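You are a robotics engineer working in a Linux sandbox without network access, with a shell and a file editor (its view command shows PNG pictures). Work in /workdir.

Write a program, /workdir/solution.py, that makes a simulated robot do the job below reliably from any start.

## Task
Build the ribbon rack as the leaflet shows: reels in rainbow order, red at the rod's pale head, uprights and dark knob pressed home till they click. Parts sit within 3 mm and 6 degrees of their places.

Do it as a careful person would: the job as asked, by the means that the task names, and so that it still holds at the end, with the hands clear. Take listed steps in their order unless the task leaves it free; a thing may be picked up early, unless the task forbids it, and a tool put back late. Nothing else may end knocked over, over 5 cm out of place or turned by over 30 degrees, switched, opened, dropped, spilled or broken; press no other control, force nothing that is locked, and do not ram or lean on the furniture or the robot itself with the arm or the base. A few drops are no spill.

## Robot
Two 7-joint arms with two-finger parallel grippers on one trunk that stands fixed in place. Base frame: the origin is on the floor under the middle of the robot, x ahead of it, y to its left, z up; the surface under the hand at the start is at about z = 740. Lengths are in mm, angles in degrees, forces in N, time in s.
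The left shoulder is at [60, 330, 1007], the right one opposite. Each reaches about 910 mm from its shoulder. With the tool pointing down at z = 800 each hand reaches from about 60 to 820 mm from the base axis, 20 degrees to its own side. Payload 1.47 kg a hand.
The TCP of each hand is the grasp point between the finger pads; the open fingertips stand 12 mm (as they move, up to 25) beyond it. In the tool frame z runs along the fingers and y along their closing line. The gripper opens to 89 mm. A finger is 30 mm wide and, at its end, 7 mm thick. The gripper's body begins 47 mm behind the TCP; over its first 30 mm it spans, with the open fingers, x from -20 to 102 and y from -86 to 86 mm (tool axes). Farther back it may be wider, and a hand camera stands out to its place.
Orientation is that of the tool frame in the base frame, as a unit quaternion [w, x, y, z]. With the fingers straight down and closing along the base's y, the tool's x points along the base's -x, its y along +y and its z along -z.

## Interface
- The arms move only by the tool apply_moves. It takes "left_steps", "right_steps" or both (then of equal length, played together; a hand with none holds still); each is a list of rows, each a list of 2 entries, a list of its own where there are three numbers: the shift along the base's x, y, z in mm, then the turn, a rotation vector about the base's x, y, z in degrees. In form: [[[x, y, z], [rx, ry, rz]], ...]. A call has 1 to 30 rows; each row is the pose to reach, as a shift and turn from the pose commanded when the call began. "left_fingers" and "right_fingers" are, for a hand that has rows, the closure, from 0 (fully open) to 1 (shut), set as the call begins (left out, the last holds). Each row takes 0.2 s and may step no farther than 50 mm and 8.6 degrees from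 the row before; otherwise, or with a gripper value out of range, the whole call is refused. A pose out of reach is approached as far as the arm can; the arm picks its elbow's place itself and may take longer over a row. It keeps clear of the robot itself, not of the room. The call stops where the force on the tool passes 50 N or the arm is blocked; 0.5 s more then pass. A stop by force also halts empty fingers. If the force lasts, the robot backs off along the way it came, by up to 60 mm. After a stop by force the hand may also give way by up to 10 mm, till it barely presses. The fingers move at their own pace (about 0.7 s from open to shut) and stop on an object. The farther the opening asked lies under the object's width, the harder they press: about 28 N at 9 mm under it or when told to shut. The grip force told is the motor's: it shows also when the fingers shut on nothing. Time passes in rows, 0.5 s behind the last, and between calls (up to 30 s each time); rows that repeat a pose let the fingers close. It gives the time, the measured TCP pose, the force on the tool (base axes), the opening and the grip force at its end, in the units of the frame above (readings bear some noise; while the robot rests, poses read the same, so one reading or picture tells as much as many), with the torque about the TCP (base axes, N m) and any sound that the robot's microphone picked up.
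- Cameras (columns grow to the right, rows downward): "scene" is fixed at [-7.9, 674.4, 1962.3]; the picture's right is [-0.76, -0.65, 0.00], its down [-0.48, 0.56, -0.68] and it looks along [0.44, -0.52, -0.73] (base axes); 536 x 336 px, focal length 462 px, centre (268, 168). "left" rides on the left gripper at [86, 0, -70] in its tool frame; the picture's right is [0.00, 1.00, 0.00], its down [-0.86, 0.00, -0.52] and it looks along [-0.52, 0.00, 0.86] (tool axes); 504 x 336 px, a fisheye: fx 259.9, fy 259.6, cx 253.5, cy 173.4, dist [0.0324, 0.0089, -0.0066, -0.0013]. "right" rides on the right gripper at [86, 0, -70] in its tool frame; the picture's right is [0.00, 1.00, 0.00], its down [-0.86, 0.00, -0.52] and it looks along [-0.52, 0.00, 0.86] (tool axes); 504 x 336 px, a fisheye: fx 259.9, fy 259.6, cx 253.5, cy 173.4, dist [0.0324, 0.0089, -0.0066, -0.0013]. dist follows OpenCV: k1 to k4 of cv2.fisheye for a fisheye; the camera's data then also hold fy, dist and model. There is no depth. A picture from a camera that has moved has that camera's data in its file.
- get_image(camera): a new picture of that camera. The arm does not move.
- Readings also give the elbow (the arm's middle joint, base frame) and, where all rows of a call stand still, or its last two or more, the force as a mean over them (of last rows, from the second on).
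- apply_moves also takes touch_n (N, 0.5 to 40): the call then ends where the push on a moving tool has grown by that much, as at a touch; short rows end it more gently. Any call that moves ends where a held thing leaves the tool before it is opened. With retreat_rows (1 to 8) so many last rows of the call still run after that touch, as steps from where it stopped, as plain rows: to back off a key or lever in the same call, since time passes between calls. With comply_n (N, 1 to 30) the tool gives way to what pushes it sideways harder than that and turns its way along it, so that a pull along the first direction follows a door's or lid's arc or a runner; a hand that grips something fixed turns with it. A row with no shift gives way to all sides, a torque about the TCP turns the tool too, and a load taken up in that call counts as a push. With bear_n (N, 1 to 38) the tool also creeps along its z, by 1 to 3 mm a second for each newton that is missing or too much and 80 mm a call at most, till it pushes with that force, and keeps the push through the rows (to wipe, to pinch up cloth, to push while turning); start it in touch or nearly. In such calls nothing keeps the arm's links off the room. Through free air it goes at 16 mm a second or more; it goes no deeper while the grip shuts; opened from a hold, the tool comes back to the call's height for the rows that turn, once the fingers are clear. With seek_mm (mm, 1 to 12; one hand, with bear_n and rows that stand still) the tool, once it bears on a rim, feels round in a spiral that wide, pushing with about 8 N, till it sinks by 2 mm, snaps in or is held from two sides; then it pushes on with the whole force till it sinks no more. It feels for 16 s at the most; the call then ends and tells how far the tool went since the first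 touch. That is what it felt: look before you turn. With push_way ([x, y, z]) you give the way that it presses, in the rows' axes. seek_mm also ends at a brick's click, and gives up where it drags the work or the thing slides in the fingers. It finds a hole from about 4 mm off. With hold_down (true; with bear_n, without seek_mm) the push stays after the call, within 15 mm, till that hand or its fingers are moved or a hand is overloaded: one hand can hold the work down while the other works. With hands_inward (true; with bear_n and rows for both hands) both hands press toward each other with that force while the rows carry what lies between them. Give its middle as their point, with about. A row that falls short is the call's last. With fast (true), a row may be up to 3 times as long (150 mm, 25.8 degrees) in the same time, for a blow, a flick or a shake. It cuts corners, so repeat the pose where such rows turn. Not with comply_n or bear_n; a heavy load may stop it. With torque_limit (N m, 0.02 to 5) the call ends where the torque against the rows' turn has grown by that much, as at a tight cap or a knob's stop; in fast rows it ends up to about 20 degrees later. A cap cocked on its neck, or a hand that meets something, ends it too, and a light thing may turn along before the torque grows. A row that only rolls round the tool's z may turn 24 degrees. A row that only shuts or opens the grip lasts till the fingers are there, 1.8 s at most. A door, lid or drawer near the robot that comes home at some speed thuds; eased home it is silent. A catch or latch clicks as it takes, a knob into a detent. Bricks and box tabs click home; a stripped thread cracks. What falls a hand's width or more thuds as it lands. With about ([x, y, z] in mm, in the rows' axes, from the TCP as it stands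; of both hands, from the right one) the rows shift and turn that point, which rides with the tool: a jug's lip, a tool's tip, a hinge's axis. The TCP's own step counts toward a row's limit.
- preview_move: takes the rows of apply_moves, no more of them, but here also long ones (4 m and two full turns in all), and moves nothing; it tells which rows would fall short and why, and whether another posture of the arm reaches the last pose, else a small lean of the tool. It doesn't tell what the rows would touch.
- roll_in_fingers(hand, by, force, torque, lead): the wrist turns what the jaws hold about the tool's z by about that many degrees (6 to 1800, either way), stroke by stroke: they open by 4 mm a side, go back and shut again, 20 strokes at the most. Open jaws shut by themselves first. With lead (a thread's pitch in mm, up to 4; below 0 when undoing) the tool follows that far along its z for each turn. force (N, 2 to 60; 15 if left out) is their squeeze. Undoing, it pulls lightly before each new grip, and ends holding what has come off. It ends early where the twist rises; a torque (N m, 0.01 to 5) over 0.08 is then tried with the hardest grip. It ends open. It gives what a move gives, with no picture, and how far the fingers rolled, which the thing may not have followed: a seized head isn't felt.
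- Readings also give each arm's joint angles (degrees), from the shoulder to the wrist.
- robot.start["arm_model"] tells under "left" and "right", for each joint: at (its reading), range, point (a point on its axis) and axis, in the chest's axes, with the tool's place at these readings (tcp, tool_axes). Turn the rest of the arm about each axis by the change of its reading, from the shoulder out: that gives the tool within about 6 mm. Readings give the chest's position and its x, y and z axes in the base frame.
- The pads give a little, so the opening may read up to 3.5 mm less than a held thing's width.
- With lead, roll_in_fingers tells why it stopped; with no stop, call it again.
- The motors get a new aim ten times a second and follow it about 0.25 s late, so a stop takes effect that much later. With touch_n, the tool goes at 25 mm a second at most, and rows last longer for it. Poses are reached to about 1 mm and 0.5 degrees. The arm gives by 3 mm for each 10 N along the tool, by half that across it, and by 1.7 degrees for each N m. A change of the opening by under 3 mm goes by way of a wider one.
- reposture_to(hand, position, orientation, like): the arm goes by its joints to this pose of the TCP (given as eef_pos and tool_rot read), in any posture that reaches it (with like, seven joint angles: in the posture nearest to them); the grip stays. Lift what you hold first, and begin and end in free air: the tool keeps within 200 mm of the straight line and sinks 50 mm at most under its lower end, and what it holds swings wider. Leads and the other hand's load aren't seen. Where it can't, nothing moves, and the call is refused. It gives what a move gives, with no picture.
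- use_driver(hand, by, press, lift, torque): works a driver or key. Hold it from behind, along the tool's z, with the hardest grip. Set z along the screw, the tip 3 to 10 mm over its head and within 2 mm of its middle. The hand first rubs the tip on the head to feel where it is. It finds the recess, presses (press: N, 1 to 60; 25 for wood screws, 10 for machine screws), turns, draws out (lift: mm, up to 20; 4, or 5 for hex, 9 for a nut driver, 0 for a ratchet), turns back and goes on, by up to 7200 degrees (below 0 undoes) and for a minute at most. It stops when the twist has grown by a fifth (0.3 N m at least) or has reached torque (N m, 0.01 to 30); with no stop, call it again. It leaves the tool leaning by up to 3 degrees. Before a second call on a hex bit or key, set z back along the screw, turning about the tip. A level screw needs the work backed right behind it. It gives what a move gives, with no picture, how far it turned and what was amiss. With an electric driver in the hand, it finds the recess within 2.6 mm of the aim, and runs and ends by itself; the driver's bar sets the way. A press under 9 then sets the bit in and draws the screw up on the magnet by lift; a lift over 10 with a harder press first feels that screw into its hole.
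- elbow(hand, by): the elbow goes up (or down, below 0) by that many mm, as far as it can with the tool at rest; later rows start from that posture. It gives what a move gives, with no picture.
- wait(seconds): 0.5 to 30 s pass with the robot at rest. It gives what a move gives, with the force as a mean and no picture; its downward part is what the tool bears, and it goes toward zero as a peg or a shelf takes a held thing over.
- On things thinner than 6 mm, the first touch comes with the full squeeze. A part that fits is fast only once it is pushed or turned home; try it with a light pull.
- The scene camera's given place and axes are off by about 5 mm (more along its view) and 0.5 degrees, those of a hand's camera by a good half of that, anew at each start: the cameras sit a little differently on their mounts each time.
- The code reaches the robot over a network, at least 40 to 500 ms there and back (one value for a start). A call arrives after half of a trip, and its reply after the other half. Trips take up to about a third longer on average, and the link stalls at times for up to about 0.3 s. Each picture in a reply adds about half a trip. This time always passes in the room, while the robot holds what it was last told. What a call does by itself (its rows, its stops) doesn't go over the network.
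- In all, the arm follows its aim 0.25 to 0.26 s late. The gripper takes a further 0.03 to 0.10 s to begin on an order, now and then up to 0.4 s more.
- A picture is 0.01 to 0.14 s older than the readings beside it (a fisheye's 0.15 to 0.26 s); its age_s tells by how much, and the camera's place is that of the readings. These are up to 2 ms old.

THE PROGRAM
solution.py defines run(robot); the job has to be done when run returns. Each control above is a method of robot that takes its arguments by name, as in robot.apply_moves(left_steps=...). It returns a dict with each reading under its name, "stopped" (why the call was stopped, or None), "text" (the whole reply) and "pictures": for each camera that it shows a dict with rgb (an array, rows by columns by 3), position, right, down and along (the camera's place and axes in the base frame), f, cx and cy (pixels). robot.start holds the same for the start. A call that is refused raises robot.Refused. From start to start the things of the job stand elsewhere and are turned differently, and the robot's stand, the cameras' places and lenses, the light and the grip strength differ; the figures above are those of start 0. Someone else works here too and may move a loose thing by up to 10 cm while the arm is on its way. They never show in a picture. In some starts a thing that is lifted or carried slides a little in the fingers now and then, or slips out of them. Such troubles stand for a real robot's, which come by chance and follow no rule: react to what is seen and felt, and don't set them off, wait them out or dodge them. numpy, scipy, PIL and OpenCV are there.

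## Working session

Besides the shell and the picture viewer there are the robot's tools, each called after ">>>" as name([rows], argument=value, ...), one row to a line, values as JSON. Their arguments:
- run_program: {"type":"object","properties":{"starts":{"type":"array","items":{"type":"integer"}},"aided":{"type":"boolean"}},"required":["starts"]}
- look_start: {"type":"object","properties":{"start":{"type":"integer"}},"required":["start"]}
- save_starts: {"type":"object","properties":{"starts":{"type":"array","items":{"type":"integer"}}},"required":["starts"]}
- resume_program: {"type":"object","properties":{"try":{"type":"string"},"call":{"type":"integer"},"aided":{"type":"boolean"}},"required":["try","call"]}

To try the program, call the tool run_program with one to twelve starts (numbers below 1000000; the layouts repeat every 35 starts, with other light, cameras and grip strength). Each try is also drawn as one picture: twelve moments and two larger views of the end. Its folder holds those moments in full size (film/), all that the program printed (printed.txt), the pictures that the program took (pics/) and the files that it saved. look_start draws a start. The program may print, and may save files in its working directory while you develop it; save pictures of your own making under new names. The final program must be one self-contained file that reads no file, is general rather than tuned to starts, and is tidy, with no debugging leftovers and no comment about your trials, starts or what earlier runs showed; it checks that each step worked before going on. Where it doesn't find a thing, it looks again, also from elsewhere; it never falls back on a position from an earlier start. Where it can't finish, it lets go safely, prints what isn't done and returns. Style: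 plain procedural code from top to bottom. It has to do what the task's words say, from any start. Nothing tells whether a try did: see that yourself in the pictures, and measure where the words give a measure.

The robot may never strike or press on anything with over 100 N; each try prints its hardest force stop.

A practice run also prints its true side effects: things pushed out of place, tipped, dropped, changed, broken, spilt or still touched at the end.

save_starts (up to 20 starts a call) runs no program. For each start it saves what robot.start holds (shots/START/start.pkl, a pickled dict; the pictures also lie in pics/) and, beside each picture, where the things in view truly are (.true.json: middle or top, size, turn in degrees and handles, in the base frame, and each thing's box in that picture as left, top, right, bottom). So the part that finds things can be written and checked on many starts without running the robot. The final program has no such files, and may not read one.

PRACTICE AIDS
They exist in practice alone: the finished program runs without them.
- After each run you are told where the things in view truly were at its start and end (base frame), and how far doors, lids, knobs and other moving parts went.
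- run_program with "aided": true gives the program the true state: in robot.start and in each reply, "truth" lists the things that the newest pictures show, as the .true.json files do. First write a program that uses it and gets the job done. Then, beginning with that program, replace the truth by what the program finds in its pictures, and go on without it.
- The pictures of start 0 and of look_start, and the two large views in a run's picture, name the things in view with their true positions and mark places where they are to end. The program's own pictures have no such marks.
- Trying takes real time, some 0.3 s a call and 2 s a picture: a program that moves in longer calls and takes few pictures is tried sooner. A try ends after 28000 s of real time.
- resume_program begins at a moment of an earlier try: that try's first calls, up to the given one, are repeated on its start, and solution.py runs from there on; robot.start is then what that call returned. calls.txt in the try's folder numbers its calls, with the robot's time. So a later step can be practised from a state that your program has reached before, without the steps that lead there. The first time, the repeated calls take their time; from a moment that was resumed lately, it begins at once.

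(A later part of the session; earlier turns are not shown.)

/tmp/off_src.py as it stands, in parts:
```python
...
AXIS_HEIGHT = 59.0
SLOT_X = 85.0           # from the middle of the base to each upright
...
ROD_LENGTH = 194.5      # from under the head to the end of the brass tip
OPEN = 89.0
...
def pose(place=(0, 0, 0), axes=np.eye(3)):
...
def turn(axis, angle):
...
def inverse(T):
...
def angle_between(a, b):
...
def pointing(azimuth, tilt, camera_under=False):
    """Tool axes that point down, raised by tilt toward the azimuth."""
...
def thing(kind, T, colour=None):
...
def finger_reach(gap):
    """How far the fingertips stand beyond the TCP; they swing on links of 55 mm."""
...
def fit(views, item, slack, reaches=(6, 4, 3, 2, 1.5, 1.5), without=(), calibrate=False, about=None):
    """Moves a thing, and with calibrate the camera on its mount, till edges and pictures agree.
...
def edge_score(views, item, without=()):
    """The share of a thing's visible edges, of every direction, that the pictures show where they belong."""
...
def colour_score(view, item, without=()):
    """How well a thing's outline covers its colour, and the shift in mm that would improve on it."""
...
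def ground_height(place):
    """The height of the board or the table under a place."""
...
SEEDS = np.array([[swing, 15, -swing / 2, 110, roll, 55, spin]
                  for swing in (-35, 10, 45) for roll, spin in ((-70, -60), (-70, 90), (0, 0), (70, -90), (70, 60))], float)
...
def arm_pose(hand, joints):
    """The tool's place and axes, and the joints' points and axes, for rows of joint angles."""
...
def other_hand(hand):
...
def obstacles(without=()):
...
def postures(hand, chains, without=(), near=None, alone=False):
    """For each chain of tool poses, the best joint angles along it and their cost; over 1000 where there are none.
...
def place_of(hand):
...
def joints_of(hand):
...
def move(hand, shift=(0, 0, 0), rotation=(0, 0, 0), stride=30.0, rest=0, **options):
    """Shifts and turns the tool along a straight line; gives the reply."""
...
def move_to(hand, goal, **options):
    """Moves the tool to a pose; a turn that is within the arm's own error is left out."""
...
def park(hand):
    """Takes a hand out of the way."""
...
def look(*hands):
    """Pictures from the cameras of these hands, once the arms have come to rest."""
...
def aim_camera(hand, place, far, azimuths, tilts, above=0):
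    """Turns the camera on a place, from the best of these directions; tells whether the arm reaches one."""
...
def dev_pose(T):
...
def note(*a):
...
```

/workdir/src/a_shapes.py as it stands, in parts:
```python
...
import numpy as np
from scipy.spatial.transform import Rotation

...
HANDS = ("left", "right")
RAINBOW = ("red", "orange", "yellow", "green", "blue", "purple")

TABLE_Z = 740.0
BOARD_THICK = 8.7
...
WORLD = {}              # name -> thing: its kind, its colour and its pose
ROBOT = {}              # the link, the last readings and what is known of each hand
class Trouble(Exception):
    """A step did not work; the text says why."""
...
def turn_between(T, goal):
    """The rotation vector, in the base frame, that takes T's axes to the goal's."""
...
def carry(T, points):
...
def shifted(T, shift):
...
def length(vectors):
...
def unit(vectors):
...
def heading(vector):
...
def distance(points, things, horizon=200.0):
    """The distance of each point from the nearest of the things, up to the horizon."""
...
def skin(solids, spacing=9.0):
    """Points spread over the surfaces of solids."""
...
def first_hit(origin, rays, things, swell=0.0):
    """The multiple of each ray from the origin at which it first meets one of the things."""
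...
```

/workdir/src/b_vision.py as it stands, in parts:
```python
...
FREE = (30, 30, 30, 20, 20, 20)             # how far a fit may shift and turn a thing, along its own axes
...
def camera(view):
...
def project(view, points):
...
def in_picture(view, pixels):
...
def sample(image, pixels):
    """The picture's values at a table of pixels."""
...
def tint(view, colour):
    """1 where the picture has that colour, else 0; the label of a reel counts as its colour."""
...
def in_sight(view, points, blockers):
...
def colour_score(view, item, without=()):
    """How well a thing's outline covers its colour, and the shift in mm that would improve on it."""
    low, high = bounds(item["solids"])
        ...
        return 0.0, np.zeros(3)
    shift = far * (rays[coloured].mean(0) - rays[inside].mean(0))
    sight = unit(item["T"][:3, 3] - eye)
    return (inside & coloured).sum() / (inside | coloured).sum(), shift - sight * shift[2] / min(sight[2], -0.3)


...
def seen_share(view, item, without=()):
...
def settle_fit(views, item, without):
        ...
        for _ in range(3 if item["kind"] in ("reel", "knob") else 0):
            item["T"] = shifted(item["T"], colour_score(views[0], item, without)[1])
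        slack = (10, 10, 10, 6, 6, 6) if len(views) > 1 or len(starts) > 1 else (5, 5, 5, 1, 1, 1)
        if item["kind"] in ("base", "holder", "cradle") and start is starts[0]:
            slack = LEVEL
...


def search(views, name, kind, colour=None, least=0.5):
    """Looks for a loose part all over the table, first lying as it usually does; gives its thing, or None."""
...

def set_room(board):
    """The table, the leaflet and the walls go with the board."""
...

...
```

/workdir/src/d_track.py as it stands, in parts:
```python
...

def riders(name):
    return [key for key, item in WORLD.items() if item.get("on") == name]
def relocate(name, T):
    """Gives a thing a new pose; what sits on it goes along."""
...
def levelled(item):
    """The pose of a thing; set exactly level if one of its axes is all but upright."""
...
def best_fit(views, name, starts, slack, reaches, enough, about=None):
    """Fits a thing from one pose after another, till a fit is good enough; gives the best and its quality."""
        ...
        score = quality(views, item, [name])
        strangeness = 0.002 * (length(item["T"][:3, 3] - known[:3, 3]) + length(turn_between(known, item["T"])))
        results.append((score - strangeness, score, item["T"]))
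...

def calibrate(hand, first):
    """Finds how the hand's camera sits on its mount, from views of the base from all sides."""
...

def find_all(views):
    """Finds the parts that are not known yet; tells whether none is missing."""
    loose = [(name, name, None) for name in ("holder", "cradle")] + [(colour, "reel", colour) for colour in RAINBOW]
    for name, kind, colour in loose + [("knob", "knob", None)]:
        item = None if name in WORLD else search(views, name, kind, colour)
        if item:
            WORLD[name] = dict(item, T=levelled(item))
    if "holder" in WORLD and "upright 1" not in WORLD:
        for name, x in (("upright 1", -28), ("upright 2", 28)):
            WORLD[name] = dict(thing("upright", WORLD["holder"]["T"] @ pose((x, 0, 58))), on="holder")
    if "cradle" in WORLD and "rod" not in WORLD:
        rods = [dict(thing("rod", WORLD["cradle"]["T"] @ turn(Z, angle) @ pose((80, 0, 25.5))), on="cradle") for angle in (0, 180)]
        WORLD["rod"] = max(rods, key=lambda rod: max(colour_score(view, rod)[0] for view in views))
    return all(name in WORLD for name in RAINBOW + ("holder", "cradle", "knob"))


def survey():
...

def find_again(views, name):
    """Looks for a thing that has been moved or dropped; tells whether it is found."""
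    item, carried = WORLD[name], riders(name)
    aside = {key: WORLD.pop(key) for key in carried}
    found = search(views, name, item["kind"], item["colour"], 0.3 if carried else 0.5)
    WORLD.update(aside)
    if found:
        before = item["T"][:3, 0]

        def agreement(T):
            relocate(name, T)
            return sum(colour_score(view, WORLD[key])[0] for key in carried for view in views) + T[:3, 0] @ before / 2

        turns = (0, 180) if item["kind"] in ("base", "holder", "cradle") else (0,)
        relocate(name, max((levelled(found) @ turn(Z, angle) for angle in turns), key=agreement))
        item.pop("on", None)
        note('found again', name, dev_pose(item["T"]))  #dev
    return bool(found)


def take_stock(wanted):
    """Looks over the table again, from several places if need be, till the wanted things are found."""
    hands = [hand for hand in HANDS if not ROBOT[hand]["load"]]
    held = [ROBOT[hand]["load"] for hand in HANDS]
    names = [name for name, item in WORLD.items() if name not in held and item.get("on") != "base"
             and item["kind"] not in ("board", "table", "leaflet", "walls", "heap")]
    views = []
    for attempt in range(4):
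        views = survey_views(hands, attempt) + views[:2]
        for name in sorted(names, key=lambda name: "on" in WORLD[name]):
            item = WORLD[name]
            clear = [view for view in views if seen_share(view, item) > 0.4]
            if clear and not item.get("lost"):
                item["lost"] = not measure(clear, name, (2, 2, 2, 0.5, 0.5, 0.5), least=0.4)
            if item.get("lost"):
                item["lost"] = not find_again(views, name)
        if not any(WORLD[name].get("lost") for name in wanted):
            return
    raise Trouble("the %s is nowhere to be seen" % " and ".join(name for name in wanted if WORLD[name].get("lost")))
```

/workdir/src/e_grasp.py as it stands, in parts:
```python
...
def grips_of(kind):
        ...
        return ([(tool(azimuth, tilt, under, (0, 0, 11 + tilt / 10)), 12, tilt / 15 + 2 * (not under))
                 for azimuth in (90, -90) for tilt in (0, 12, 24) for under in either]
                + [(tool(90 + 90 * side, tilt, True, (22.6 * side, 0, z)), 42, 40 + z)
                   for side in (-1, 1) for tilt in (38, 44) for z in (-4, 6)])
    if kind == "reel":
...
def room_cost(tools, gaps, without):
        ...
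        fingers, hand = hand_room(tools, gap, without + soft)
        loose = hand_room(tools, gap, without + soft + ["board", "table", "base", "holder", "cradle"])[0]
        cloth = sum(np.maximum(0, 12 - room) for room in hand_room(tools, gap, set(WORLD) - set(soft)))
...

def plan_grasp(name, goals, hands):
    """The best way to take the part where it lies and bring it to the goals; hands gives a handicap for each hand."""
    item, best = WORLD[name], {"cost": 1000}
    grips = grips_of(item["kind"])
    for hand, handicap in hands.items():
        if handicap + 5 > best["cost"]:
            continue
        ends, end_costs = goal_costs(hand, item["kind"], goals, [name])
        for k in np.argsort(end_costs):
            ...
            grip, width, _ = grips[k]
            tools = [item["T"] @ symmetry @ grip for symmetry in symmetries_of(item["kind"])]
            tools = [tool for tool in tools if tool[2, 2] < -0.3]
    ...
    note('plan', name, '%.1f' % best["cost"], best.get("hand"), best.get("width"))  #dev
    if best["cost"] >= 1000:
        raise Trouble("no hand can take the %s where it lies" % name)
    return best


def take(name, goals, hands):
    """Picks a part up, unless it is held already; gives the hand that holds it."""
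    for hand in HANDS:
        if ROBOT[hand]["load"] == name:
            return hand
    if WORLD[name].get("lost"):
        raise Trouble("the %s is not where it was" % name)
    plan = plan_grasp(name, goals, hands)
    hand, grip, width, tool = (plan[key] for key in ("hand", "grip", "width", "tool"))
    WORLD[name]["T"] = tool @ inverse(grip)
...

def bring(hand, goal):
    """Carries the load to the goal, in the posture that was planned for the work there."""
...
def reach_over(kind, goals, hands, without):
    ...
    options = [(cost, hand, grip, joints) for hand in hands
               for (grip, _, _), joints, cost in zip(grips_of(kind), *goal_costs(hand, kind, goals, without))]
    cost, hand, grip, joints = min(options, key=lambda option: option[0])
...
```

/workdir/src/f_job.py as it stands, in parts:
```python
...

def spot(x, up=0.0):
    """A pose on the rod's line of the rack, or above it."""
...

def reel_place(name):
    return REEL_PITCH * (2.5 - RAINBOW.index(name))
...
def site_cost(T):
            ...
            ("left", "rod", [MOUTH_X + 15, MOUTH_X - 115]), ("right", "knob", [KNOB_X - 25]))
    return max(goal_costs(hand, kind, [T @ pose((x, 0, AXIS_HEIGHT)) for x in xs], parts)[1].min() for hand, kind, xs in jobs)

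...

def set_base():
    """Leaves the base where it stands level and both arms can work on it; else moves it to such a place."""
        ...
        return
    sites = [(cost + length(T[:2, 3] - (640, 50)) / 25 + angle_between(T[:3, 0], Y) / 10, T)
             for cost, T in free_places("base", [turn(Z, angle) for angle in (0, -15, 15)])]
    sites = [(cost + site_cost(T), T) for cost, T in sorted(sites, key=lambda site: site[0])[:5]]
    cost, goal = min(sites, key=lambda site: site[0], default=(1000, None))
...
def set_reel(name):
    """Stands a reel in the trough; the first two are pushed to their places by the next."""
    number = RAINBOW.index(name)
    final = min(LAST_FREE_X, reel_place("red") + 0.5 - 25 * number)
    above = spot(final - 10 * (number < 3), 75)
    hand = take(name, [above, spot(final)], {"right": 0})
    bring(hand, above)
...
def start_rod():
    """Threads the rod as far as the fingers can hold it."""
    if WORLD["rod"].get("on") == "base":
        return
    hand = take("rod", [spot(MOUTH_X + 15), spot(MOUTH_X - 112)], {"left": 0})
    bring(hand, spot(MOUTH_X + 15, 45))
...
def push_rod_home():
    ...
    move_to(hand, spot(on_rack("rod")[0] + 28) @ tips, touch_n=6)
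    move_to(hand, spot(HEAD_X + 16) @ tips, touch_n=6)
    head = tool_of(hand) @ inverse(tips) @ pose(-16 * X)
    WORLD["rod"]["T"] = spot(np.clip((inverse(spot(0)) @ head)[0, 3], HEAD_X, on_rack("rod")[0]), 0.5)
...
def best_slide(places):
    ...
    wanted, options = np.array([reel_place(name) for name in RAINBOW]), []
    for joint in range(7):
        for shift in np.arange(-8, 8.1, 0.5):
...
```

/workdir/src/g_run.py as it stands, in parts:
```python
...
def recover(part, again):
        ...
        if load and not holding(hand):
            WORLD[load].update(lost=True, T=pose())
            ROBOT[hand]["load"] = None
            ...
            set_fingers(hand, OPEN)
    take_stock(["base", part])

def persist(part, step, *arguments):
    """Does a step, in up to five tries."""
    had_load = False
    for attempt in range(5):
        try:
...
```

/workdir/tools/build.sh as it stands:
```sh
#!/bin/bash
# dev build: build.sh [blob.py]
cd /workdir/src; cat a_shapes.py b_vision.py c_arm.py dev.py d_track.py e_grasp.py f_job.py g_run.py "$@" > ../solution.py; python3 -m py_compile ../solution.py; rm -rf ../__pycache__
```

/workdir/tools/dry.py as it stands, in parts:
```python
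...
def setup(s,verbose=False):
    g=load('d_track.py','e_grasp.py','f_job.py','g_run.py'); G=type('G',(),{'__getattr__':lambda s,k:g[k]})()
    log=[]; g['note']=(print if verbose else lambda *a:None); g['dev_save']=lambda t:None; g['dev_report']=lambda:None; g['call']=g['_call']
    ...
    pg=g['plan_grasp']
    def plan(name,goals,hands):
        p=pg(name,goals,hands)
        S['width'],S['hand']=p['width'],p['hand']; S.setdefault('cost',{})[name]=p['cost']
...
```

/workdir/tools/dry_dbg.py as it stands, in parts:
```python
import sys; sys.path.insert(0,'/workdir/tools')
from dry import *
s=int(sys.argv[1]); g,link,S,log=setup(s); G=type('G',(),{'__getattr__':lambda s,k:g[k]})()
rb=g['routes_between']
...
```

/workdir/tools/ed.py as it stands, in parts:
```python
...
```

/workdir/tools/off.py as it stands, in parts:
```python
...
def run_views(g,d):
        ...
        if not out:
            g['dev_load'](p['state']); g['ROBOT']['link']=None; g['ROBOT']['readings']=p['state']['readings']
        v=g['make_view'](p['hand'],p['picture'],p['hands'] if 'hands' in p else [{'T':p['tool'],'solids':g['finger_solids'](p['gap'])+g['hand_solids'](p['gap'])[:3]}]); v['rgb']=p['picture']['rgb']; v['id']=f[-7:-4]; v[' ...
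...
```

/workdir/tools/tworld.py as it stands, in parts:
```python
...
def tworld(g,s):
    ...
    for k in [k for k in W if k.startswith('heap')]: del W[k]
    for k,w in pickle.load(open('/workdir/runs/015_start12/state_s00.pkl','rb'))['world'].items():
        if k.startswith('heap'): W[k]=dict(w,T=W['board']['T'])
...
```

```bash
cd /workdir; cat > tools/rod_flip.py <<'EOF'
import sys; sys.path.insert(0,'/workdir/tools')
from off import *
import numpy as np
g=load('d_track.py'); G=type('G',(),{'__getattr__':lambda s,k:g[k]})()
for d in sorted(glob.glob('/workdir/runs/01[89]_*')):
    st=pickle.load(open(d+'/state_s00.pkl','rb'))
    vs=[one_view(g,f,False) if i else one_view(g,f) for i,f in enumerate(f for f in sorted(glob.glob(d+'/v*.pkl')) if int(f[-7:-4])<=st['calls'])]
    g['dev_load'](st); W=g['WORLD']; W.pop('rod')
    C=W['cradle']['T']; C=C if C[1,0]>0 else C@G.turn(G.Z,180)
    out=[]
    for a in (0,180):
        rod=G.thing('rod',C@G.turn(G.Z,a)@G.pose((80,0,25.5)))
        cs=[G.colour_score(v,rod)[0] for v in vs]
        head=dict(rod,solids=rod['solids'][:2])
        hs=[G.colour_score(v,head)[0] for v in vs]
        e0=G.edge_score(vs,rod); T0=rod['T']; G.fit(vs,rod,(3,1,1,.001,.3,.3),(3,2,1.5))
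        out.append('max %.2f sum %.2f head %.2f edge %.2f -> %.2f dx %.1f'%(max(cs),sum(cs),sum(hs),e0,G.edge_score(vs,rod),(G.inverse(T0)@rod['T'])[0,3]))
    print(d[-11:],len(vs),' | '.join(out))
EOF
export OMP_NUM_THREADS=1 OPENBLAS_NUM_THREADS=1; python3 tools/rod_flip.py
```

```text
018_start11 10 max 0.89 sum 7.23 head 3.08 edge 0.38 -> 0.58 dx -0.8 | max 0.75 sum 6.24 head 2.90 edge 0.18 -> 0.21 dx 1.1
018_start13 10 max 0.90 sum 7.82 head 3.24 edge 0.41 -> 0.56 dx -0.3 | max 0.82 sum 6.35 head 3.34 edge 0.16 -> 0.19 dx 0.1
018_start14 10 max 0.94 sum 8.63 head 4.97 edge 0.24 -> 0.46 dx -0.3 | max 0.82 sum 6.95 head 3.68 edge 0.12 -> 0.16 dx -0.3
018_start15 14 max 1.00 sum 11.64 head 6.17 edge 0.49 -> 0.57 dx -0.6 | max 0.96 sum 9.07 head 5.33 edge 0.16 -> 0.20 dx -1.2
018_start17 10 max 1.00 sum 7.23 head 2.20 edge 0.39 -> 0.52 dx -1.1 | max 0.86 sum 5.39 head 3.61 edge 0.16 -> 0.19 dx 1.3
018_start18 10 max 0.94 sum 8.55 head 3.70 edge 0.49 -> 0.57 dx -0.1 | max 0.82 sum 6.59 head 3.33 edge 0.15 -> 0.22 dx 1.6
018_start29 10 max 0.93 sum 8.74 head 4.40 edge 0.43 -> 0.59 dx -0.6 | max 0.85 sum 6.21 head 2.95 edge 0.12 -> 0.21 dx 1.3
/018_start4 10 max 1.00 sum 7.25 head 2.13 edge 0.45 -> 0.58 dx -0.9 | max 1.00 sum 5.88 head 2.47 edge 0.17 -> 0.24 dx -0.5
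/018_start6 12 max 1.00 sum 10.19 head 3.56 edge 0.45 -> 0.57 dx -0.3 | max 0.91 sum 8.00 head 5.06 edge 0.16 -> 0.20 dx -1.5
/018_start7 10 max 0.83 sum 5.02 head 3.00 edge 0.34 -> 0.49 dx -0.3 | max 0.75 sum 4.35 head 1.94 edge 0.19 -> 0.19 dx -0.6
019_start35 10 max 0.89 sum 6.73 head 4.01 edge 0.50 -> 0.56 dx -0.2 | max 0.77 sum 5.28 head 3.09 edge 0.20 -> 0.21 dx -0.5
019_start36 10 max 0.86 sum 7.50 head 3.31 edge 0.39 -> 0.56 dx -0.6 | max 0.78 sum 6.46 head 3.57 edge 0.17 -> 0.20 dx 1.0
019_start37 10 max 0.91 sum 6.99 head 2.83 edge 0.36 -> 0.40 dx -0.3 | max 0.91 sum 6.43 head 2.76 edge 0.18 -> 0.19 dx 0.5
019_start38 12 max 0.92 sum 8.98 head 3.72 edge 0.50 -> 0.60 dx -0.4 | max 0.77 sum 6.68 head 4.00 edge 0.16 -> 0.22 dx -1.4
019_start40 10 max 0.97 sum 6.81 head 2.30 edge 0.45 -> 0.53 dx 0.2 | max 0.85 sum 4.95 head 3.79 edge 0.18 -> 0.19 dx 0.7
019_start43 10 max 0.98 sum 7.78 head 3.82 edge 0.42 -> 0.57 dx -0.6 | max 0.99 sum 6.09 head 2.88 edge 0.16 -> 0.21 dx -0.3
019_start44 10 max 0.94 sum 8.79 head 6.67 edge 0.39 -> 0.57 dx -0.6 | max 0.76 sum 6.77 head 2.73 edge 0.15 -> 0.18 dx 2.1
019_start45 12 max 1.00 sum 9.96 head 2.89 edge 0.46 -> 0.55 dx -0.3 | max 1.00 sum 8.01 head 4.41 edge 0.14 -> 0.20 dx -1.3
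019_start47 10 max 1.00 sum 8.32 head 2.29 edge 0.43 -> 0.57 dx -0.6 | max 1.00 sum 6.57 head 3.48 edge 0.16 -> 0.21 dx -0.4
019_start51 10 max 0.91 sum 5.42 head 2.18 edge 0.37 -> 0.60 dx -0.5 | max 0.77 sum 4.68 head 1.89 edge 0.17 -> 0.22 dx 0.5
019_start54 10 max 0.99 sum 8.06 head 3.03 edge 0.43 -> 0.53 dx -0.5 | max 0.92 sum 6.00 head 3.59 edge 0.15 -> 0.21 dx -1.3
019_start55 10 max 0.95 sum 8.71 head 3.53 edge 0.39 -> 0.53 dx -0.6 | max 0.82 sum 6.74 head 3.28 edge 0.13 -> 0.16 dx 0.7
```

```bash
cd /workdir; cat > tools/slides.py <<'EOF'
import sys,glob,re,numpy as np
for d in sorted(glob.glob('/workdir/runs/%s_*'%sys.argv[1])):
    try: L=open(d+'/log.txt').read().split('\n')
    except: continue
    held=None; out=[]
    for i,l in enumerate(L):
        m=re.match(r'\[\d+\] plan (.*?) [\d.]+ ',l)
        if m: name=m.group(1)
        if ' closed ' in l: held=name
        if 'saved' in l: held=None
        m=re.match(r'\[(\d+)\] fit (.*?) q ([\d.]+) (\d+) by \[(.*?)\] \[(.*?)\]',l)
        if m and m.group(2)==held and 'fit base' in L[i-1]:
            a,b=[np.linalg.norm(np.array(m.group(k).split(),float)) for k in(5,6)]
            if a>3.5 or b>4: out.append('%s %.0fmm %.0fdeg q%s'%(held,a,b,m.group(3)))
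        if 'left the' in l or 'leaves' in l or 'thud' in l: out.append(l[:130])
    if out: print(d.split('/')[-1],out)
EOF
python3 tools/slides.py '01[2-9]'; grep -l -i 'thud' runs/*/log.txt runs/*/printed.txt 2>/dev/null | head
```

```text
runs/015_start12/log.txtTraceback (most recent call last):
  File "/workdir/tools/slides.py", line 9, in <module>
    if ' closed ' in l: held=name
                             ^^^^
NameError: name 'name' is not defined
```

```bash
cd /workdir; sed -i 's/held=None; out=\[\]/held=name=None; out=[]/' tools/slides.py; python3 tools/slides.py '01[2-9]'; ls -d runs/* | wc -l; ls -d runs/01[0-7]* | tr '\n' ' '
```

```text
015_start12 ['[129]    <129 reposture_to heard: thud || ', '[130]    <130 reposture_to heard: thud | stopped (right hand): the held thing left the tool; the commanded pose is now the measure', '[130] TROUBLE orange the orange left the fingers']
016_start0 ['rod 4mm 0deg q0.77']
016_start3 ['knob 1mm 5deg q0.73']
016_start5 ['rod 4mm 0deg q0.74']
016_start9 ['[43]    <43 apply_moves stopped in row 1 (right hand): the held thing left the tool; the commanded pose is now the measured one ||', '[43] TROUBLE base the base left the fingers']
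017_start5 ['rod 7mm 0deg q0.57', 'rod 4mm 4deg q0.46']
018_start11 ['rod 4mm 0deg q0.74']
018_start17 ['red 7mm 0deg q0.80', 'green 4mm 0deg q0.77']
018_start29 ['rod 4mm 0deg q0.86']
019_start38 ['red 16mm 0deg q0.81']
49
runs/010_start8 runs/011_start8 runs/012_start8 runs/013_start8 runs/014_start8 runs/015_start1 runs/015_start12 runs/015_start5 runs/015_start9 runs/016_start0 runs/016_start1 runs/016_start10 runs/016_start12 runs/016_start2 runs/016_start3 runs/016_start5 runs/016_start9 runs/017_start5 
```

```bash
cd /workdir; cat > /tmp/e3.py <<'EOF'
import sys; sys.path.insert(0,'/workdir/tools')
from ed import *
# ---- vision
sub('b_vision.py','''    """How well a thing's outline covers its colour, and the shift in mm that would improve on it."""''','''    """How well a thing's outline covers its colour, and the shift across the view that would improve on it."""''')
sub('b_vision.py','''    shift = far * (rays[coloured].mean(0) - rays[inside].mean(0))
    sight = unit(item["T"][:3, 3] - eye)
    return (inside & coloured).sum() / (inside | coloured).sum(), shift - sight * shift[2] / min(sight[2], -0.3)
''','''    return (inside & coloured).sum() / (inside | coloured).sum(), far * (rays[coloured].mean(0) - rays[inside].mean(0))
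''')
sub('b_vision.py','''            item["T"] = shifted(item["T"], colour_score(views[0], item, without)[1])
''','''            shift, sight = colour_score(views[0], item, without)[1], unit(item["T"][:3, 3] - camera(views[0])[:3, 3])
            item["T"] = shifted(item["T"], shift - sight * shift[2] / min(sight[2], -0.3))
''')
sub('b_vision.py','''def set_room(board):''','''def whereabouts(views, name):
    """Places at any height, the likeliest first, that show the part's colour where no known thing accounts for it."""
    item = WORLD[name]
    known = [other for other in WORLD.values() if other is not item and not other.get("lost") and other["kind"] not in ("board", "table")]
    alike = [other for other in known if other["colour"] in (item["colour"], "any") or other["kind"] in ("leaflet", "walls")]
    cells = np.stack(np.meshgrid(np.arange(200, 1000, 8), np.arange(-720, 780, 8), TABLE_Z + np.arange(6, 135, 8), indexing="ij"), -1)
    points = cells.reshape(-1, 3)
    pixels = [project(view, points) for view in views]
    coloured = [in_picture(view, at) & (sample(tint(view, item["colour"]), at.reshape(len(cells), -1, 2)).ravel() > 0.5)
                for view, at in zip(views, pixels)]
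    some = np.flatnonzero(np.any(coloured, 0))
    some = some[distance(points[some], known, 10.0) > 2]
    votes = np.zeros(len(points))
    for view, at, colour in zip(views, pixels, coloured):
        eye = camera(view)[:3, 3]
        seen = in_picture(view, at[some]) & in_sight(view, points[some], known)
        votes[some] += seen * np.where(colour[some], np.isinf(first_hit(eye, points[some] - eye, alike, 3.0)), -1.5)
    votes = ndimage.gaussian_filter(np.maximum(votes, 0).reshape(cells.shape[:3]) ** 2, 1.2) * np.linspace(1, 0.7, cells.shape[2])
    peaks = (votes > 0.25) & (votes >= ndimage.maximum_filter(votes, 15))
    return list(cells[peaks][np.argsort(-votes[peaks])])


def poses_by_colour(views, name, place):
    """The poses near a place, turned in any way, whose outlines best cover the part's colour."""
    item, chance = WORLD[name], np.random.default_rng(0)
    middle = pose(skin(item["solids"]).mean(0))

    def centred(T):
        for _ in range(2):
            scores, shifts = zip(*(colour_score(view, dict(item, T=T @ inverse(middle)), [name]) for view in views))
            T = shifted(T, 1.4 * np.mean(shifts, 0))
        return np.mean(scores), T

    tries = [centred(pose(place, R)) for R in Rotation.from_quat(chance.normal(size=(120, 4))).as_matrix()]
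    tries = sorted(tries, key=lambda entry: -entry[0])[:6]
    for spread in (14, 9, 5):
        tries = [max([entry] + [centred(entry[1] @ turn(way, spread)) for way in chance.normal(size=(6, 3))], key=lambda entry: entry[0])
                 for entry in tries]
    return [T @ flip @ inverse(middle) for _, T in tries for flip in (pose(), turn(Y, 180))]


def set_room(board):''')
sub('a_shapes.py','from scipy.spatial','from scipy import ndimage\nfrom scipy.spatial')

# ---- tracking
sub('d_track.py','''        strangeness = 0.002 * (length(item["T"][:3, 3] - known[:3, 3]) + length(turn_between(known, item["T"])))''',
 '''        strangeness = 0.002 * min(70, length(item["T"][:3, 3] - known[:3, 3]) + length(turn_between(known, item["T"])))''')
func('d_track.py','calibrate','''
def views_round(hand, place, far):
    """Pictures of a place by one hand, from all sides that it reaches."""
    side = 1 if hand == "left" else -1
    park(other_hand(hand))
    radial = heading(place - (60, 330 * side, 0))
    views = []
    for swing, tilts in ((-65 * side, (30, 40)), (0, (5, 15, 25)), (40 * side, (55, 45)), (65 * side, (30, 40))):
        if aim_camera(hand, place, far, (radial + swing, radial + 0.8 * swing), tilts):
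            views += look(hand)
    return views


def calibrate(hand, first):
    """Finds how the hand's camera sits on its mount, from views of the base."""
    views = [first] + views_round(hand, WORLD["base"]["T"][:3, 3] + (-30, 60 if hand == "left" else -60, 20), 260)
    fit(views, WORLD["base"], FREE, (9, 7, 5, 4, 3, 2, 1.5, 1.5), calibrate=True)
    scores = [edge_score([view], WORLD["base"]) for view in views]
    note('calibrate', hand, ROBOT[hand]["mount"][:3, 3], turn_between(pose(), ROBOT[hand]["mount"]), np.array(scores), dev_pose(WORLD["base"]["T"]))  #dev
    if len(views) < 4 or min(scores) < 0.5:
        ROBOT[hand]["mount"] = pose()
        return None
    return views


def seats_of(name):
    """The thing in which an upright or the rod is handed out, and the poses that it can have there."""
    if name == "rod":
        return "cradle", [WORLD["cradle"]["T"] @ turn(Z, angle) @ pose((80, 0, 25.5)) for angle in (0, 180)]
    return "holder", [WORLD["holder"]["T"] @ pose((-28 if name == "upright 1" else 28, 0, 58))]
''')
func('d_track.py','find_all','''
def find_all(views):
    """Finds the parts that are not known yet; tells whether none is missing."""
    loose = [(name, name, None) for name in ("holder", "cradle")] + [(colour, "reel", colour) for colour in RAINBOW]
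    for name, kind, colour in loose + [("knob", "knob", None)]:
        item = None if name in WORLD else search(views, name, kind, colour)
        if item:
            WORLD[name] = dict(item, T=levelled(item))
    if not all(name in WORLD for name in RAINBOW + ("holder", "cradle", "knob")):
        return False
    for name in ("upright 1", "upright 2", "rod"):
        stand, seats = seats_of(name)
        options = [dict(thing(name.split()[0], T), on=stand) for T in seats]
        WORLD[name] = max(options, key=lambda item: edge_score(views, item))
    return True
''')
func('d_track.py','find_again','''
def find_again(views, name):
    """Looks for a thing that has been moved or dropped, lying on the board or the table; tells whether it is found."""
    item, carried = WORLD[name], riders(name)
    aside = {key: WORLD.pop(key) for key in carried}
    found = search(views, name, item["kind"], item["colour"], 0.3 if carried else 0.5)
    WORLD.update(aside)
    if found:
        before = item["T"][:3, 0]

        def agreement(T):
            relocate(name, T)
            return sum(colour_score(view, WORLD[key])[0] for key in carried for view in views) + T[:3, 0] @ before / 2

        turns = (0, 180) if item["kind"] in STANDS else (0,)
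        relocate(name, max((levelled(found) @ turn(Z, angle) for angle in turns), key=agreement))
        item.pop("on", None)
        note('found again', name, dev_pose(item["T"]))  #dev
    return bool(found)


def inspect(views, name):
    """Looks closely where a lost part seems to be; it may lean or lie on something. Tells whether it is found."""
    item = WORLD[name]
    guesses = [item["T"]] + (seats_of(name)[1] if item["kind"] in ("upright", "rod") else [])
    middle, places = skin(item["solids"]).mean(0), whereabouts(views, name)[:2]
    if find_again(views, name):
        guesses.append(item["T"])
        places.insert(0, carry(item["T"], middle))
    places.append(carry(guesses[0], middle))
    note('inspect', name, np.array(places).round().tolist())  #dev
    item["T"] = pose()
    hands = [hand for hand in HANDS if not ROBOT[hand]["load"]]
    for i, place in enumerate(places):
        if any(length(place - other) < 35 for other in places[:i]):
            continue
        close = []
        for hand in hands if place[1] > 40 else hands[::-1]:
            close += views_round(hand, place, 240) if len(close) < 3 else []
        if len(close) > 1:
            starts = [T for T in guesses if length(carry(T, middle) - place) < 110] + poses_by_colour(close, name, place)
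            T, score = best_fit(close, name, starts, (8, 8, 8, 8, 8, 8), (8, 6, 4, 3, 2, 1.5), 0.85)
            if score > 0.55:
                item["T"] = T
                item["T"] = levelled(item)
                note('inspected', name, dev_pose(item["T"]))  #dev
                return True
    item["T"] = guesses[0]
    return False
''')
func('d_track.py','take_stock','''
def take_stock(wanted):
    """Looks over the table again, from several places if need be, till the wanted things are found."""
    hands = [hand for hand in HANDS if not ROBOT[hand]["load"]]
    held = [ROBOT[hand]["load"] for hand in HANDS]
    names = [name for name, item in WORLD.items() if name not in held and item.get("on") != "base"
             and item["kind"] not in ("board", "table", "leaflet", "walls", "heap")]
    views = []
    for attempt in range(3):
        views = survey_views(hands, attempt) + views[:2]
        for name in sorted(names, key=lambda name: (name not in STANDS, name in wanted)):
            item = WORLD[name]
            clear = [view for view in views if seen_share(view, item) > 0.4]
            if clear and not item.get("lost"):
                item["lost"] = not measure(clear, name, (2, 2, 2, 0.5, 0.5, 0.5), least=0.4)
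            if item.get("lost"):
                item["lost"] = not (inspect if name in wanted and name not in STANDS else find_again)(views, name)
                if not item["lost"]:
                    item.pop("on", None)
        if not any(WORLD[name].get("lost") for name in wanted):
            return
    raise Trouble("the %s is nowhere to be seen" % " and ".join(name for name in wanted if WORLD[name].get("lost")))
''')
sub('d_track.py','''        item.pop("on", None)
        note('found again\'''','''        note('found again\'''')
sub('a_shapes.py','''TABLE_Z = 740.0''','''STANDS = ("base", "holder", "cradle")

TABLE_Z = 740.0''')
sub('a_shapes.py','''"purple")

STANDS''','''"purple")
STANDS''')
sub('b_vision.py','''if item["kind"] in ("base", "holder", "cradle") and start''','''if item["kind"] in STANDS and start''')
sub('e_grasp.py','''["board", "table", "base", "holder", "cradle"]''','''["board", "table", *STANDS]''')

# ---- job
sub('f_job.py','''    move_to(hand, spot(HEAD_X + 16) @ tips, touch_n=6)
    head =''','''    for touch in (6, 8, 10):
        move_to(hand, spot(HEAD_X + 16) @ tips, touch_n=touch)
        if length(place_of(hand) - (spot(HEAD_X + 16) @ tips)[:3, 3]) < 3:
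            break
    head =''')
EOF
python3 /tmp/e3.py; grep -n 'def free_places' -A16 src/f_job.py | head -3
```

```text
76:def free_places(name, stances):
77-    """Poses on the board where the thing has room, each with a cost for crowding and for the way there."""
78-    item, board = WORLD[name], WORLD["board"]["T"]
```

```bash
cd /workdir; cat > /tmp/e4.py <<'EOF'
import sys; sys.path.insert(0,'/workdir/tools')
from ed import *
sub('e_grasp.py','''                 for azimuth in (90, -90) for tilt in (0, 12, 24) for under in either]
''','''                 for azimuth in (90, -90) for tilt in (0, 12, 24) for under in either]
                + [(tool(90 * side, 45, under, (0, -10.5 * side, 10.5)), 12, 25) for side in (-1, 1) for under in either]
''')
func('e_grasp.py','goal_costs','''
def goal_costs(hand, grips, goals, without):
    """For each grip, the joint angles that hold the part at the goals, and the cost of that."""
    chains = [[goal @ grip for goal in goals] for grip, _, _ in grips]
    joints, costs = postures(hand, chains, without, SEEDS[7], alone=True)
    return joints, costs + [cost + room_cost(chain, [width + 8], without).max() for chain, (_, width, cost) in zip(chains, grips)]
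''')
sub('e_grasp.py','''def plan_grasp(name, goals, hands):
    """The best way to take the part where it lies and bring it to the goals; hands gives a handicap for each hand."""
    item, best = WORLD[name], {"cost": 1000}
    grips = grips_of(item["kind"])
''','''def plan_grasp(name, lies, grips, goals, hands):
    """The best way, if any, to take the part where it lies and bring it to the goals; hands gives each hand's handicap."""
    best = {"cost": 1000}
''')
sub('e_grasp.py','''goal_costs(hand, item["kind"], goals, [name])''','''goal_costs(hand, grips, goals, [name])''')
sub('e_grasp.py','''[item["T"] @ symmetry @ grip for symmetry in symmetries_of(item["kind"])]''','''[lies @ symmetry @ grip for symmetry in symmetries_of(WORLD[name]["kind"])]''')
sub('e_grasp.py','''    if best["cost"] >= 1000:
        raise Trouble("no hand can take the %s where it lies" % name)
    return best
''','''    return best if best["cost"] < 1000 else None
''')
sub('e_grasp.py','''def take(name, goals, hands):
    """Picks a part up, unless it is held already; gives the hand that holds it."""
    for hand in HANDS:
        if ROBOT[hand]["load"] == name:
            return hand
    if WORLD[name].get("lost"):
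        raise Trouble("the %s is not where it was" % name)
    plan = plan_grasp(name, goals, hands)
    hand, grip''','''def pick_up(name, plan):
    """Carries out a plan for a grasp; gives the hand that holds the part."""
    hand, grip''')
sub('e_grasp.py','''def bring(hand, goal):''','''def free_places(name, stances, near):
    """Poses on the board where the thing has room, the best first, each with a cost for crowding and for distance."""
    board, points, found = WORLD["board"]["T"], skin(WORLD[name]["solids"], 15), []
    others = obstacles([name, "board", "table"])
    for stance in stances:
        for x in range(-200, 201, 20):
            for y in range(-100, 121, 20):
                T = board @ pose((x, y, 0)) @ stance
                placed = carry(T, points)
                room = distance(placed, others, 40.0).min()
                if room > 12 and (np.abs(carry(inverse(board), placed)[:, :2]) < (355, 165)).all():
                    found.append(((40 - room) ** 2 / 40 + length(T[:2, 3] - near) / 25, T))
    return sorted(found, key=lambda site: site[0])


def lay_anew(name, goals, hands):
    """Moves a part that lies awkwardly to a place from which a hand can bring it to the goals; tells whether it did."""
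    kind, flat = WORLD[name]["kind"], turn(Y, 90)
    width, azimuth, rests = {"reel": (56, -90, [pose((0, 0, 12.5)) @ flat]),
                             "knob": (30, -90, [pose((0, 0, 9)) @ flat, pose((0, 0, 15)) @ turn(Z, 180)]),
                             "upright": (42, -90, [pose((-15, 0, 6)) @ inverse(flat)]),
                             "rod": (10, 180, [pose((-46, 0, 14.9)) @ turn(Z, 180) @ turn(Y, -3.1)])}[kind]
    reach, tools = finger_reach(width), []
    for tilt in (0, 22, 45):
        sin, cos = np.sin(np.radians(tilt)), np.cos(np.radians(tilt))
        tools += [(shifted(pointing(0, tilt, under), ((11 - reach - back) * sin, 0, reach * cos + 15 * sin + 2.5 + lift)),
                   tilt / 10 + back / 5 + lift) for under in (False, True) for back, lift in ((0, 0), (17, 0), (0, 4))]
    for rest in rests:
        grips = [(inverse(rest) @ tool, width, cost) for tool, cost in tools]
        for _, site in free_places(name, [turn(Z, azimuth) @ rest], (530, 80))[:30:6]:
            if plan_grasp(name, site, grips_of(kind), goals, hands):
                plan = plan_grasp(name, WORLD[name]["T"], grips, [site], {"left": 0, "right": 0})
                if plan:
                    put_down(pick_up(name, plan), site)
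                    return True
                break
    return False


def take(name, goals, hands):
    """Picks a part up so that it can be brought to the goals, unless it is held already; gives the hand."""
    for hand in HANDS:
        if ROBOT[hand]["load"] == name:
            return hand
    if WORLD[name].get("lost"):
        raise Trouble("the %s is not where it was" % name)
    plan = plan_grasp(name, WORLD[name]["T"], grips_of(WORLD[name]["kind"]), goals, hands)
    if plan:
        return pick_up(name, plan)
    if name != "base" and lay_anew(name, goals, hands):
        raise Trouble("the %s had to be laid down anew" % name)
    raise Trouble("no hand can take the %s where it lies" % name)


def bring(hand, goal):''')
sub('e_grasp.py','''zip(grips_of(kind), *goal_costs(hand, kind, goals, without))''','''zip(grips_of(kind), *goal_costs(hand, grips_of(kind), goals, without))''')
sub('f_job.py','''goal_costs(hand, kind, [T @ pose((x, 0, AXIS_HEIGHT)) for x in xs], parts)[1].min() for hand, kind, xs in jobs)''','''goal_costs(hand, grips_of(kind), [T @ pose((x, 0, AXIS_HEIGHT)) for x in xs], parts)[1].min()
               for hand, kind, xs in jobs)''')
s=open('/workdir/src/f_job.py').read(); a=s.index('def free_places'); b=s.index('def set_base'); open('/workdir/src/f_job.py','w').write(s[:a]+s[b:])
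sub('f_job.py','''    sites = [(cost + length(T[:2, 3] - (640, 50)) / 25 + angle_between(T[:3, 0], Y) / 10, T)
             for cost, T in free_places("base", [turn(Z, angle) for angle in (0, -15, 15)])]
''','''    sites = [(cost + length(T[:3, 3] - base["T"][:3, 3]) / 60 + angle_between(T[:3, 0], Y) / 10, T)
             for cost, T in free_places("base", [turn(Z, angle) for angle in (0, -15, 15)], (640, 50))]
''')
sub('f_job.py','''    number = RAINBOW.index(name)
    final =''','''    number = RAINBOW.index(name)
    if number and WORLD[RAINBOW[number - 1]].get("on") != "base":
        set_reel(RAINBOW[number - 1])
    final =''')
sub('f_job.py','''    if WORLD["rod"].get("on") == "base":
        return
    hand = take("rod"''','''    if not ROBOT["left"]["load"] and in_line("rod", -ROD_LENGTH):
        WORLD["rod"]["on"] = "base"
        return
    hand = take("rod"''')
# geometry helpers move to the tracking section
s=open('/workdir/src/f_job.py').read(); a=s.index('def spot('); b=s.index('def reel_place'); helpers=s[a:b]; open('/workdir/src/f_job.py','w').write(s[:a]+s[b:])
sub('d_track.py','def riders(name):',helpers+'''def in_line(name, x=0.0):
    """Tells whether a part lies along the rod's line, with the point at its own x between the uprights."""
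    T = inverse(spot(0)) @ WORLD[name]["T"]
    point = carry(T, x * X)
    return abs(point[0]) < SLOT_X and length(point[1:]) < 4 and abs(T[0, 0]) > np.cos(np.radians(7))


def riders(name):''')
sub('d_track.py','''    guesses = [item["T"]] + (''','''    guesses = [item.pop("last", item["T"])] + (''')
sub('d_track.py','''    item["T"] = guesses[0]
    return False''','''    item["last"] = guesses[0]
    return False''')
func('d_track.py','take_stock','''
def take_stock(part):
    """Looks over the table again, from several places if need be, till the base, the part and loosely set reels are found."""
    hands = [hand for hand in HANDS if not ROBOT[hand]["load"]]
    held = [ROBOT[hand]["load"] for hand in HANDS]
    earlier = list(RAINBOW[:RAINBOW.index(part)]) if part in RAINBOW and not any(held) else []
    names = [name for name, item in WORLD.items() if name not in held and (item.get("on") != "base" or name in earlier)
             and item["kind"] not in ("board", "table", "leaflet", "walls", "heap")]
    wanted = [name for name in ["base", part] + earlier if name in names]
    if part in wanted and part != "base":
        WORLD[part]["lost"] = True
    views = []
    for attempt in range(3):
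        views = survey_views(hands, attempt) + views[:2]
        for name in sorted(names, key=lambda name: (name not in STANDS, name in wanted, name == part)):
            item = WORLD[name]
            clear = [view for view in views if seen_share(view, item) > 0.4]
            if clear and not item.get("lost"):
                item["lost"] = not measure(clear, name, (2, 2, 2, 0.5, 0.5, 0.5), least=0.4)
            if item.get("lost") and (inspect if name in wanted and name != "base" else find_again)(views, name):
                item["lost"] = False
                if not (name in earlier and in_line(name)):
                    item.pop("on", None)
        if not any(WORLD[name].get("lost") for name in wanted):
            return
    raise Trouble("the %s is nowhere to be seen" % " and ".join(name for name in wanted if WORLD[name].get("lost")))
''')
sub('g_run.py','''WORLD[load].update(lost=True, T=pose())''','''WORLD[load].update(lost=True, last=WORLD[load]["T"], T=pose())''')
sub('g_run.py','''take_stock(["base", part])''','''take_stock(part)''')
sub('g_run.py','''in up to five tries."""''','''in up to seven tries."""''')
sub('g_run.py','''range(5)''','''range(7)''')
EOF
python3 /tmp/e4.py
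cat > src/t_drop.py <<'EOF'


import random
_swing = swing
DROPS = {'rng': None, 'done': set(), 'p': {'reel': .5, 'upright': .5, 'rod': .6, 'knob': .7, 'base': .5}}
def dev_drop(hand):
    name = ROBOT[hand]['load']; w = ROBOT[hand]['width']
    note('DROP', name, dev_pose(WORLD[name]['T']))
    move(hand, rest=2, gap=min(OPEN, w + 12)); move(hand, rest=3, gap=max(0, w - 14))
def swing(hand, goal, joints):
    name = ROBOT[hand]['load']
    if name and name not in DROPS['done']:
        rng = DROPS['rng'] = DROPS['rng'] or random.Random(str(ROBOT['link'].start['left_joint angles']) + str(WORLD['red']['T'][0, 3]))
        DROPS['done'].add(name)
        if rng.random() < DROPS['p'][WORLD[name]['kind']]:
            f = min(1, rng.uniform(0, 1.3))
            mid = joints_of(hand) + f * (joints - joints_of(hand)); place, R = arm_pose(hand, mid[None])[:2]
            _swing(hand, pose(place[0], R[0]), mid); dev_drop(hand)
            return False
    return _swing(hand, goal, joints)
EOF
sed -i 's/    def plan(name,goals,hands):/    def plan(name,*a):/; s/p=pg(name,goals,hands)/p=pg(name,*a)/' tools/dry.py
tools/build.sh t_drop.py; export OMP_NUM_THREADS=1 OPENBLAS_NUM_THREADS=1; python3 tools/dry.py 5 & python3 tools/dry.py 9; wait
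```

```text
5 40s [] cost>35: {} high: {'yellow': (2, 187)} swings 56
upright {'far': 419.4, 'top': 151.0, 'swings': 1.5, 'deg': 27.0, 'minx': 643.0}
reel {'far': 494.1, 'top': 142.8, 'swings': 1.8, 'deg': 138.9, 'minx': 544.9}
rod {'far': 343.6, 'top': 110.4, 'swings': 1.0, 'deg': 23.1, 'minx': 553.0}
knob {'far': 416.5, 'top': 103.7, 'swings': 1.0, 'deg': 91.9, 'minx': 473.1}
9 40s [] cost>35: {} high: {} swings 58
upright {'far': 389.6, 'top': 150.5, 'swings': 1.5, 'deg': 22.1, 'minx': 683.0}
reel {'far': 468.3, 'top': 140.1, 'swings': 1.8, 'deg': 120.2, 'minx': 601.0}
rod {'far': 385.5, 'top': 112.4, 'swings': 1.0, 'deg': 36.2, 'minx': 553.0}
knob {'far': 431.0, 'top': 103.7, 'swings': 1.0, 'deg': 91.2, 'minx': 486.6}
```

```bash
cd /workdir; cat > tools/mc.py <<'EOF'
"""plan feasibility for dropped parts: mc.py start case n"""
import sys; sys.path.insert(0,'/workdir/tools')
from dry import *
s=int(sys.argv[1]); rng=np.random.default_rng(s)
g,link,S,log=setup(s); G=type('G',(),{'__getattr__':lambda s,k:g[k]})()
g['connect'](link); g['survey'](); W=g['WORLD']; pose,turn,X,Y,Z=G.pose,G.turn,G.X,G.Y,G.Z
g['plan_grasp']=g['plan_grasp'].__closure__[[i for i,n in enumerate(g['plan_grasp'].__code__.co_freevars) if n=='pg'][0]].cell_contents
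g['put_down']=lambda *a:None; g['pick_up']=lambda n,p:S.update(relay=(p['hand'],round(p['cost'])))
spot=G.spot
cases={'flat':('red',pose((0,0,12.5))@turn(Y,90)),'rim':('red',pose((0,0,28))),'holeup':('knob',pose((0,0,9))@turn(Y,-90)),'holedown':('knob',pose((0,0,9))@turn(Y,90)),'side':('knob',pose((0,0,15))),
 'uflat':('upright 1',pose((0,0,6))@turn(Y,90)),'uedge':('upright 1',pose((0,0,21))@turn(X,90)),'rod':('rod',pose((80,0,14.9))@turn(Y,-3.1))}
jobs={'red':([spot(4,75),spot(14)],{'right':0}),'knob':([spot(G.KNOB_X-25),spot(G.KNOB_X)],{'right':0}),'upright 1':([spot(-85,65),spot(-85)],{'left':0,'right':25}),'rod':([spot(G.MOUTH_X+15),spot(G.MOUTH_X-112)],{'left':0})}
W['upright 2']['T']=spot(85)
for case in sys.argv[3:]:
    name,st=cases[case]; keep=W[name]['T']; out=[]; t=time.time()
    while len(out)<int(sys.argv[2]):
        c={'red':(620,-60),'knob':(580,-60),'upright 1':(690,150),'rod':(620,260)}[name]
        p=np.r_[c+rng.normal(size=2)*(90,130),0]
        if p[0]>800: continue
        p[2]=G.ground_height(p); T=pose(p)@turn(Z,rng.uniform(0,360))@st
        d=G.distance(G.carry(T,G.skin(W[name]['solids'],5)),G.obstacles([name,'table'])+[],30)
        room=G.distance(G.carry(T,G.skin(W[name]['solids'],5)),G.obstacles([name,'table','board']),60).min()
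        if d.min()<-.5: continue
        W[name]['T']=T; goals,hands=jobs[name]
        pl=G.plan_grasp(name,T,G.grips_of(W[name]['kind']),goals,hands)
        out.append('%.0f'%pl['cost'] if pl else 'relay%s%d'%(S['relay'][0][0],S['relay'][1]) if G.lay_anew(name,goals,hands) else 'NONE(%.0f,%.0f room %.0f)'%(p[0],p[1],room))
    W[name]['T']=keep; print(case,'%.0fs'%(time.time()-t),' '.join(out),flush=True)
EOF
export OMP_NUM_THREADS=1 OPENBLAS_NUM_THREADS=1; (timeout 550 python3 tools/mc.py 8 12 flat rim holeup holedown side > /tmp/a.txt 2>&1 &  timeout 550 python3 tools/mc.py 8 12 uflat uedge rod > /tmp/b.txt 2>&1; wait); cat /tmp/a.txt /tmp/b.txt
```

```text
flat 21s 9 relayl10 9 9 9 10 9 9 10 9 10 10
rim 51s 6 11 relayr18 relayr16 6 34 relayr15 21 21 10 12 9
holeup 197s relayr18 relayr18 NONE(621,-195 room 3) relayr18 relayr41 relayr18 relayr18 relayl19 relayl18 relayr18 relayl19 relayl18
holedown 18s 10 8 10 13 8 9 8 12 8 12 8 15
side 31s relayr30 23 NONE(602,77 room 1) 20 23 22 21 20 37 24 41 21
uflat 39s relayl5 relayl3 NONE(586,-6 room 2) relayl26 relayl3 relayl5 relayr20 88 NONE(754,122 room 12) NONE(778,136 room 0) relayl4 72
uedge 34s NONE(511,205 room 16) NONE(731,15 room 15) NONE(777,320 room 12) NONE(740,133 room 10) 38 NONE(660,351 room 20) NONE(720,208 room 10) NONE(667,357 room 6) 40 40 NONE(768,60 room 10) NONE(583,86 room 13)
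rod 101s NONE(592,183 room 5) 48 13 18 NONE(606,186 room 6) 18 19 15 NONE(585,188 room 13) 20 NONE(650,304 room 0) 11
```

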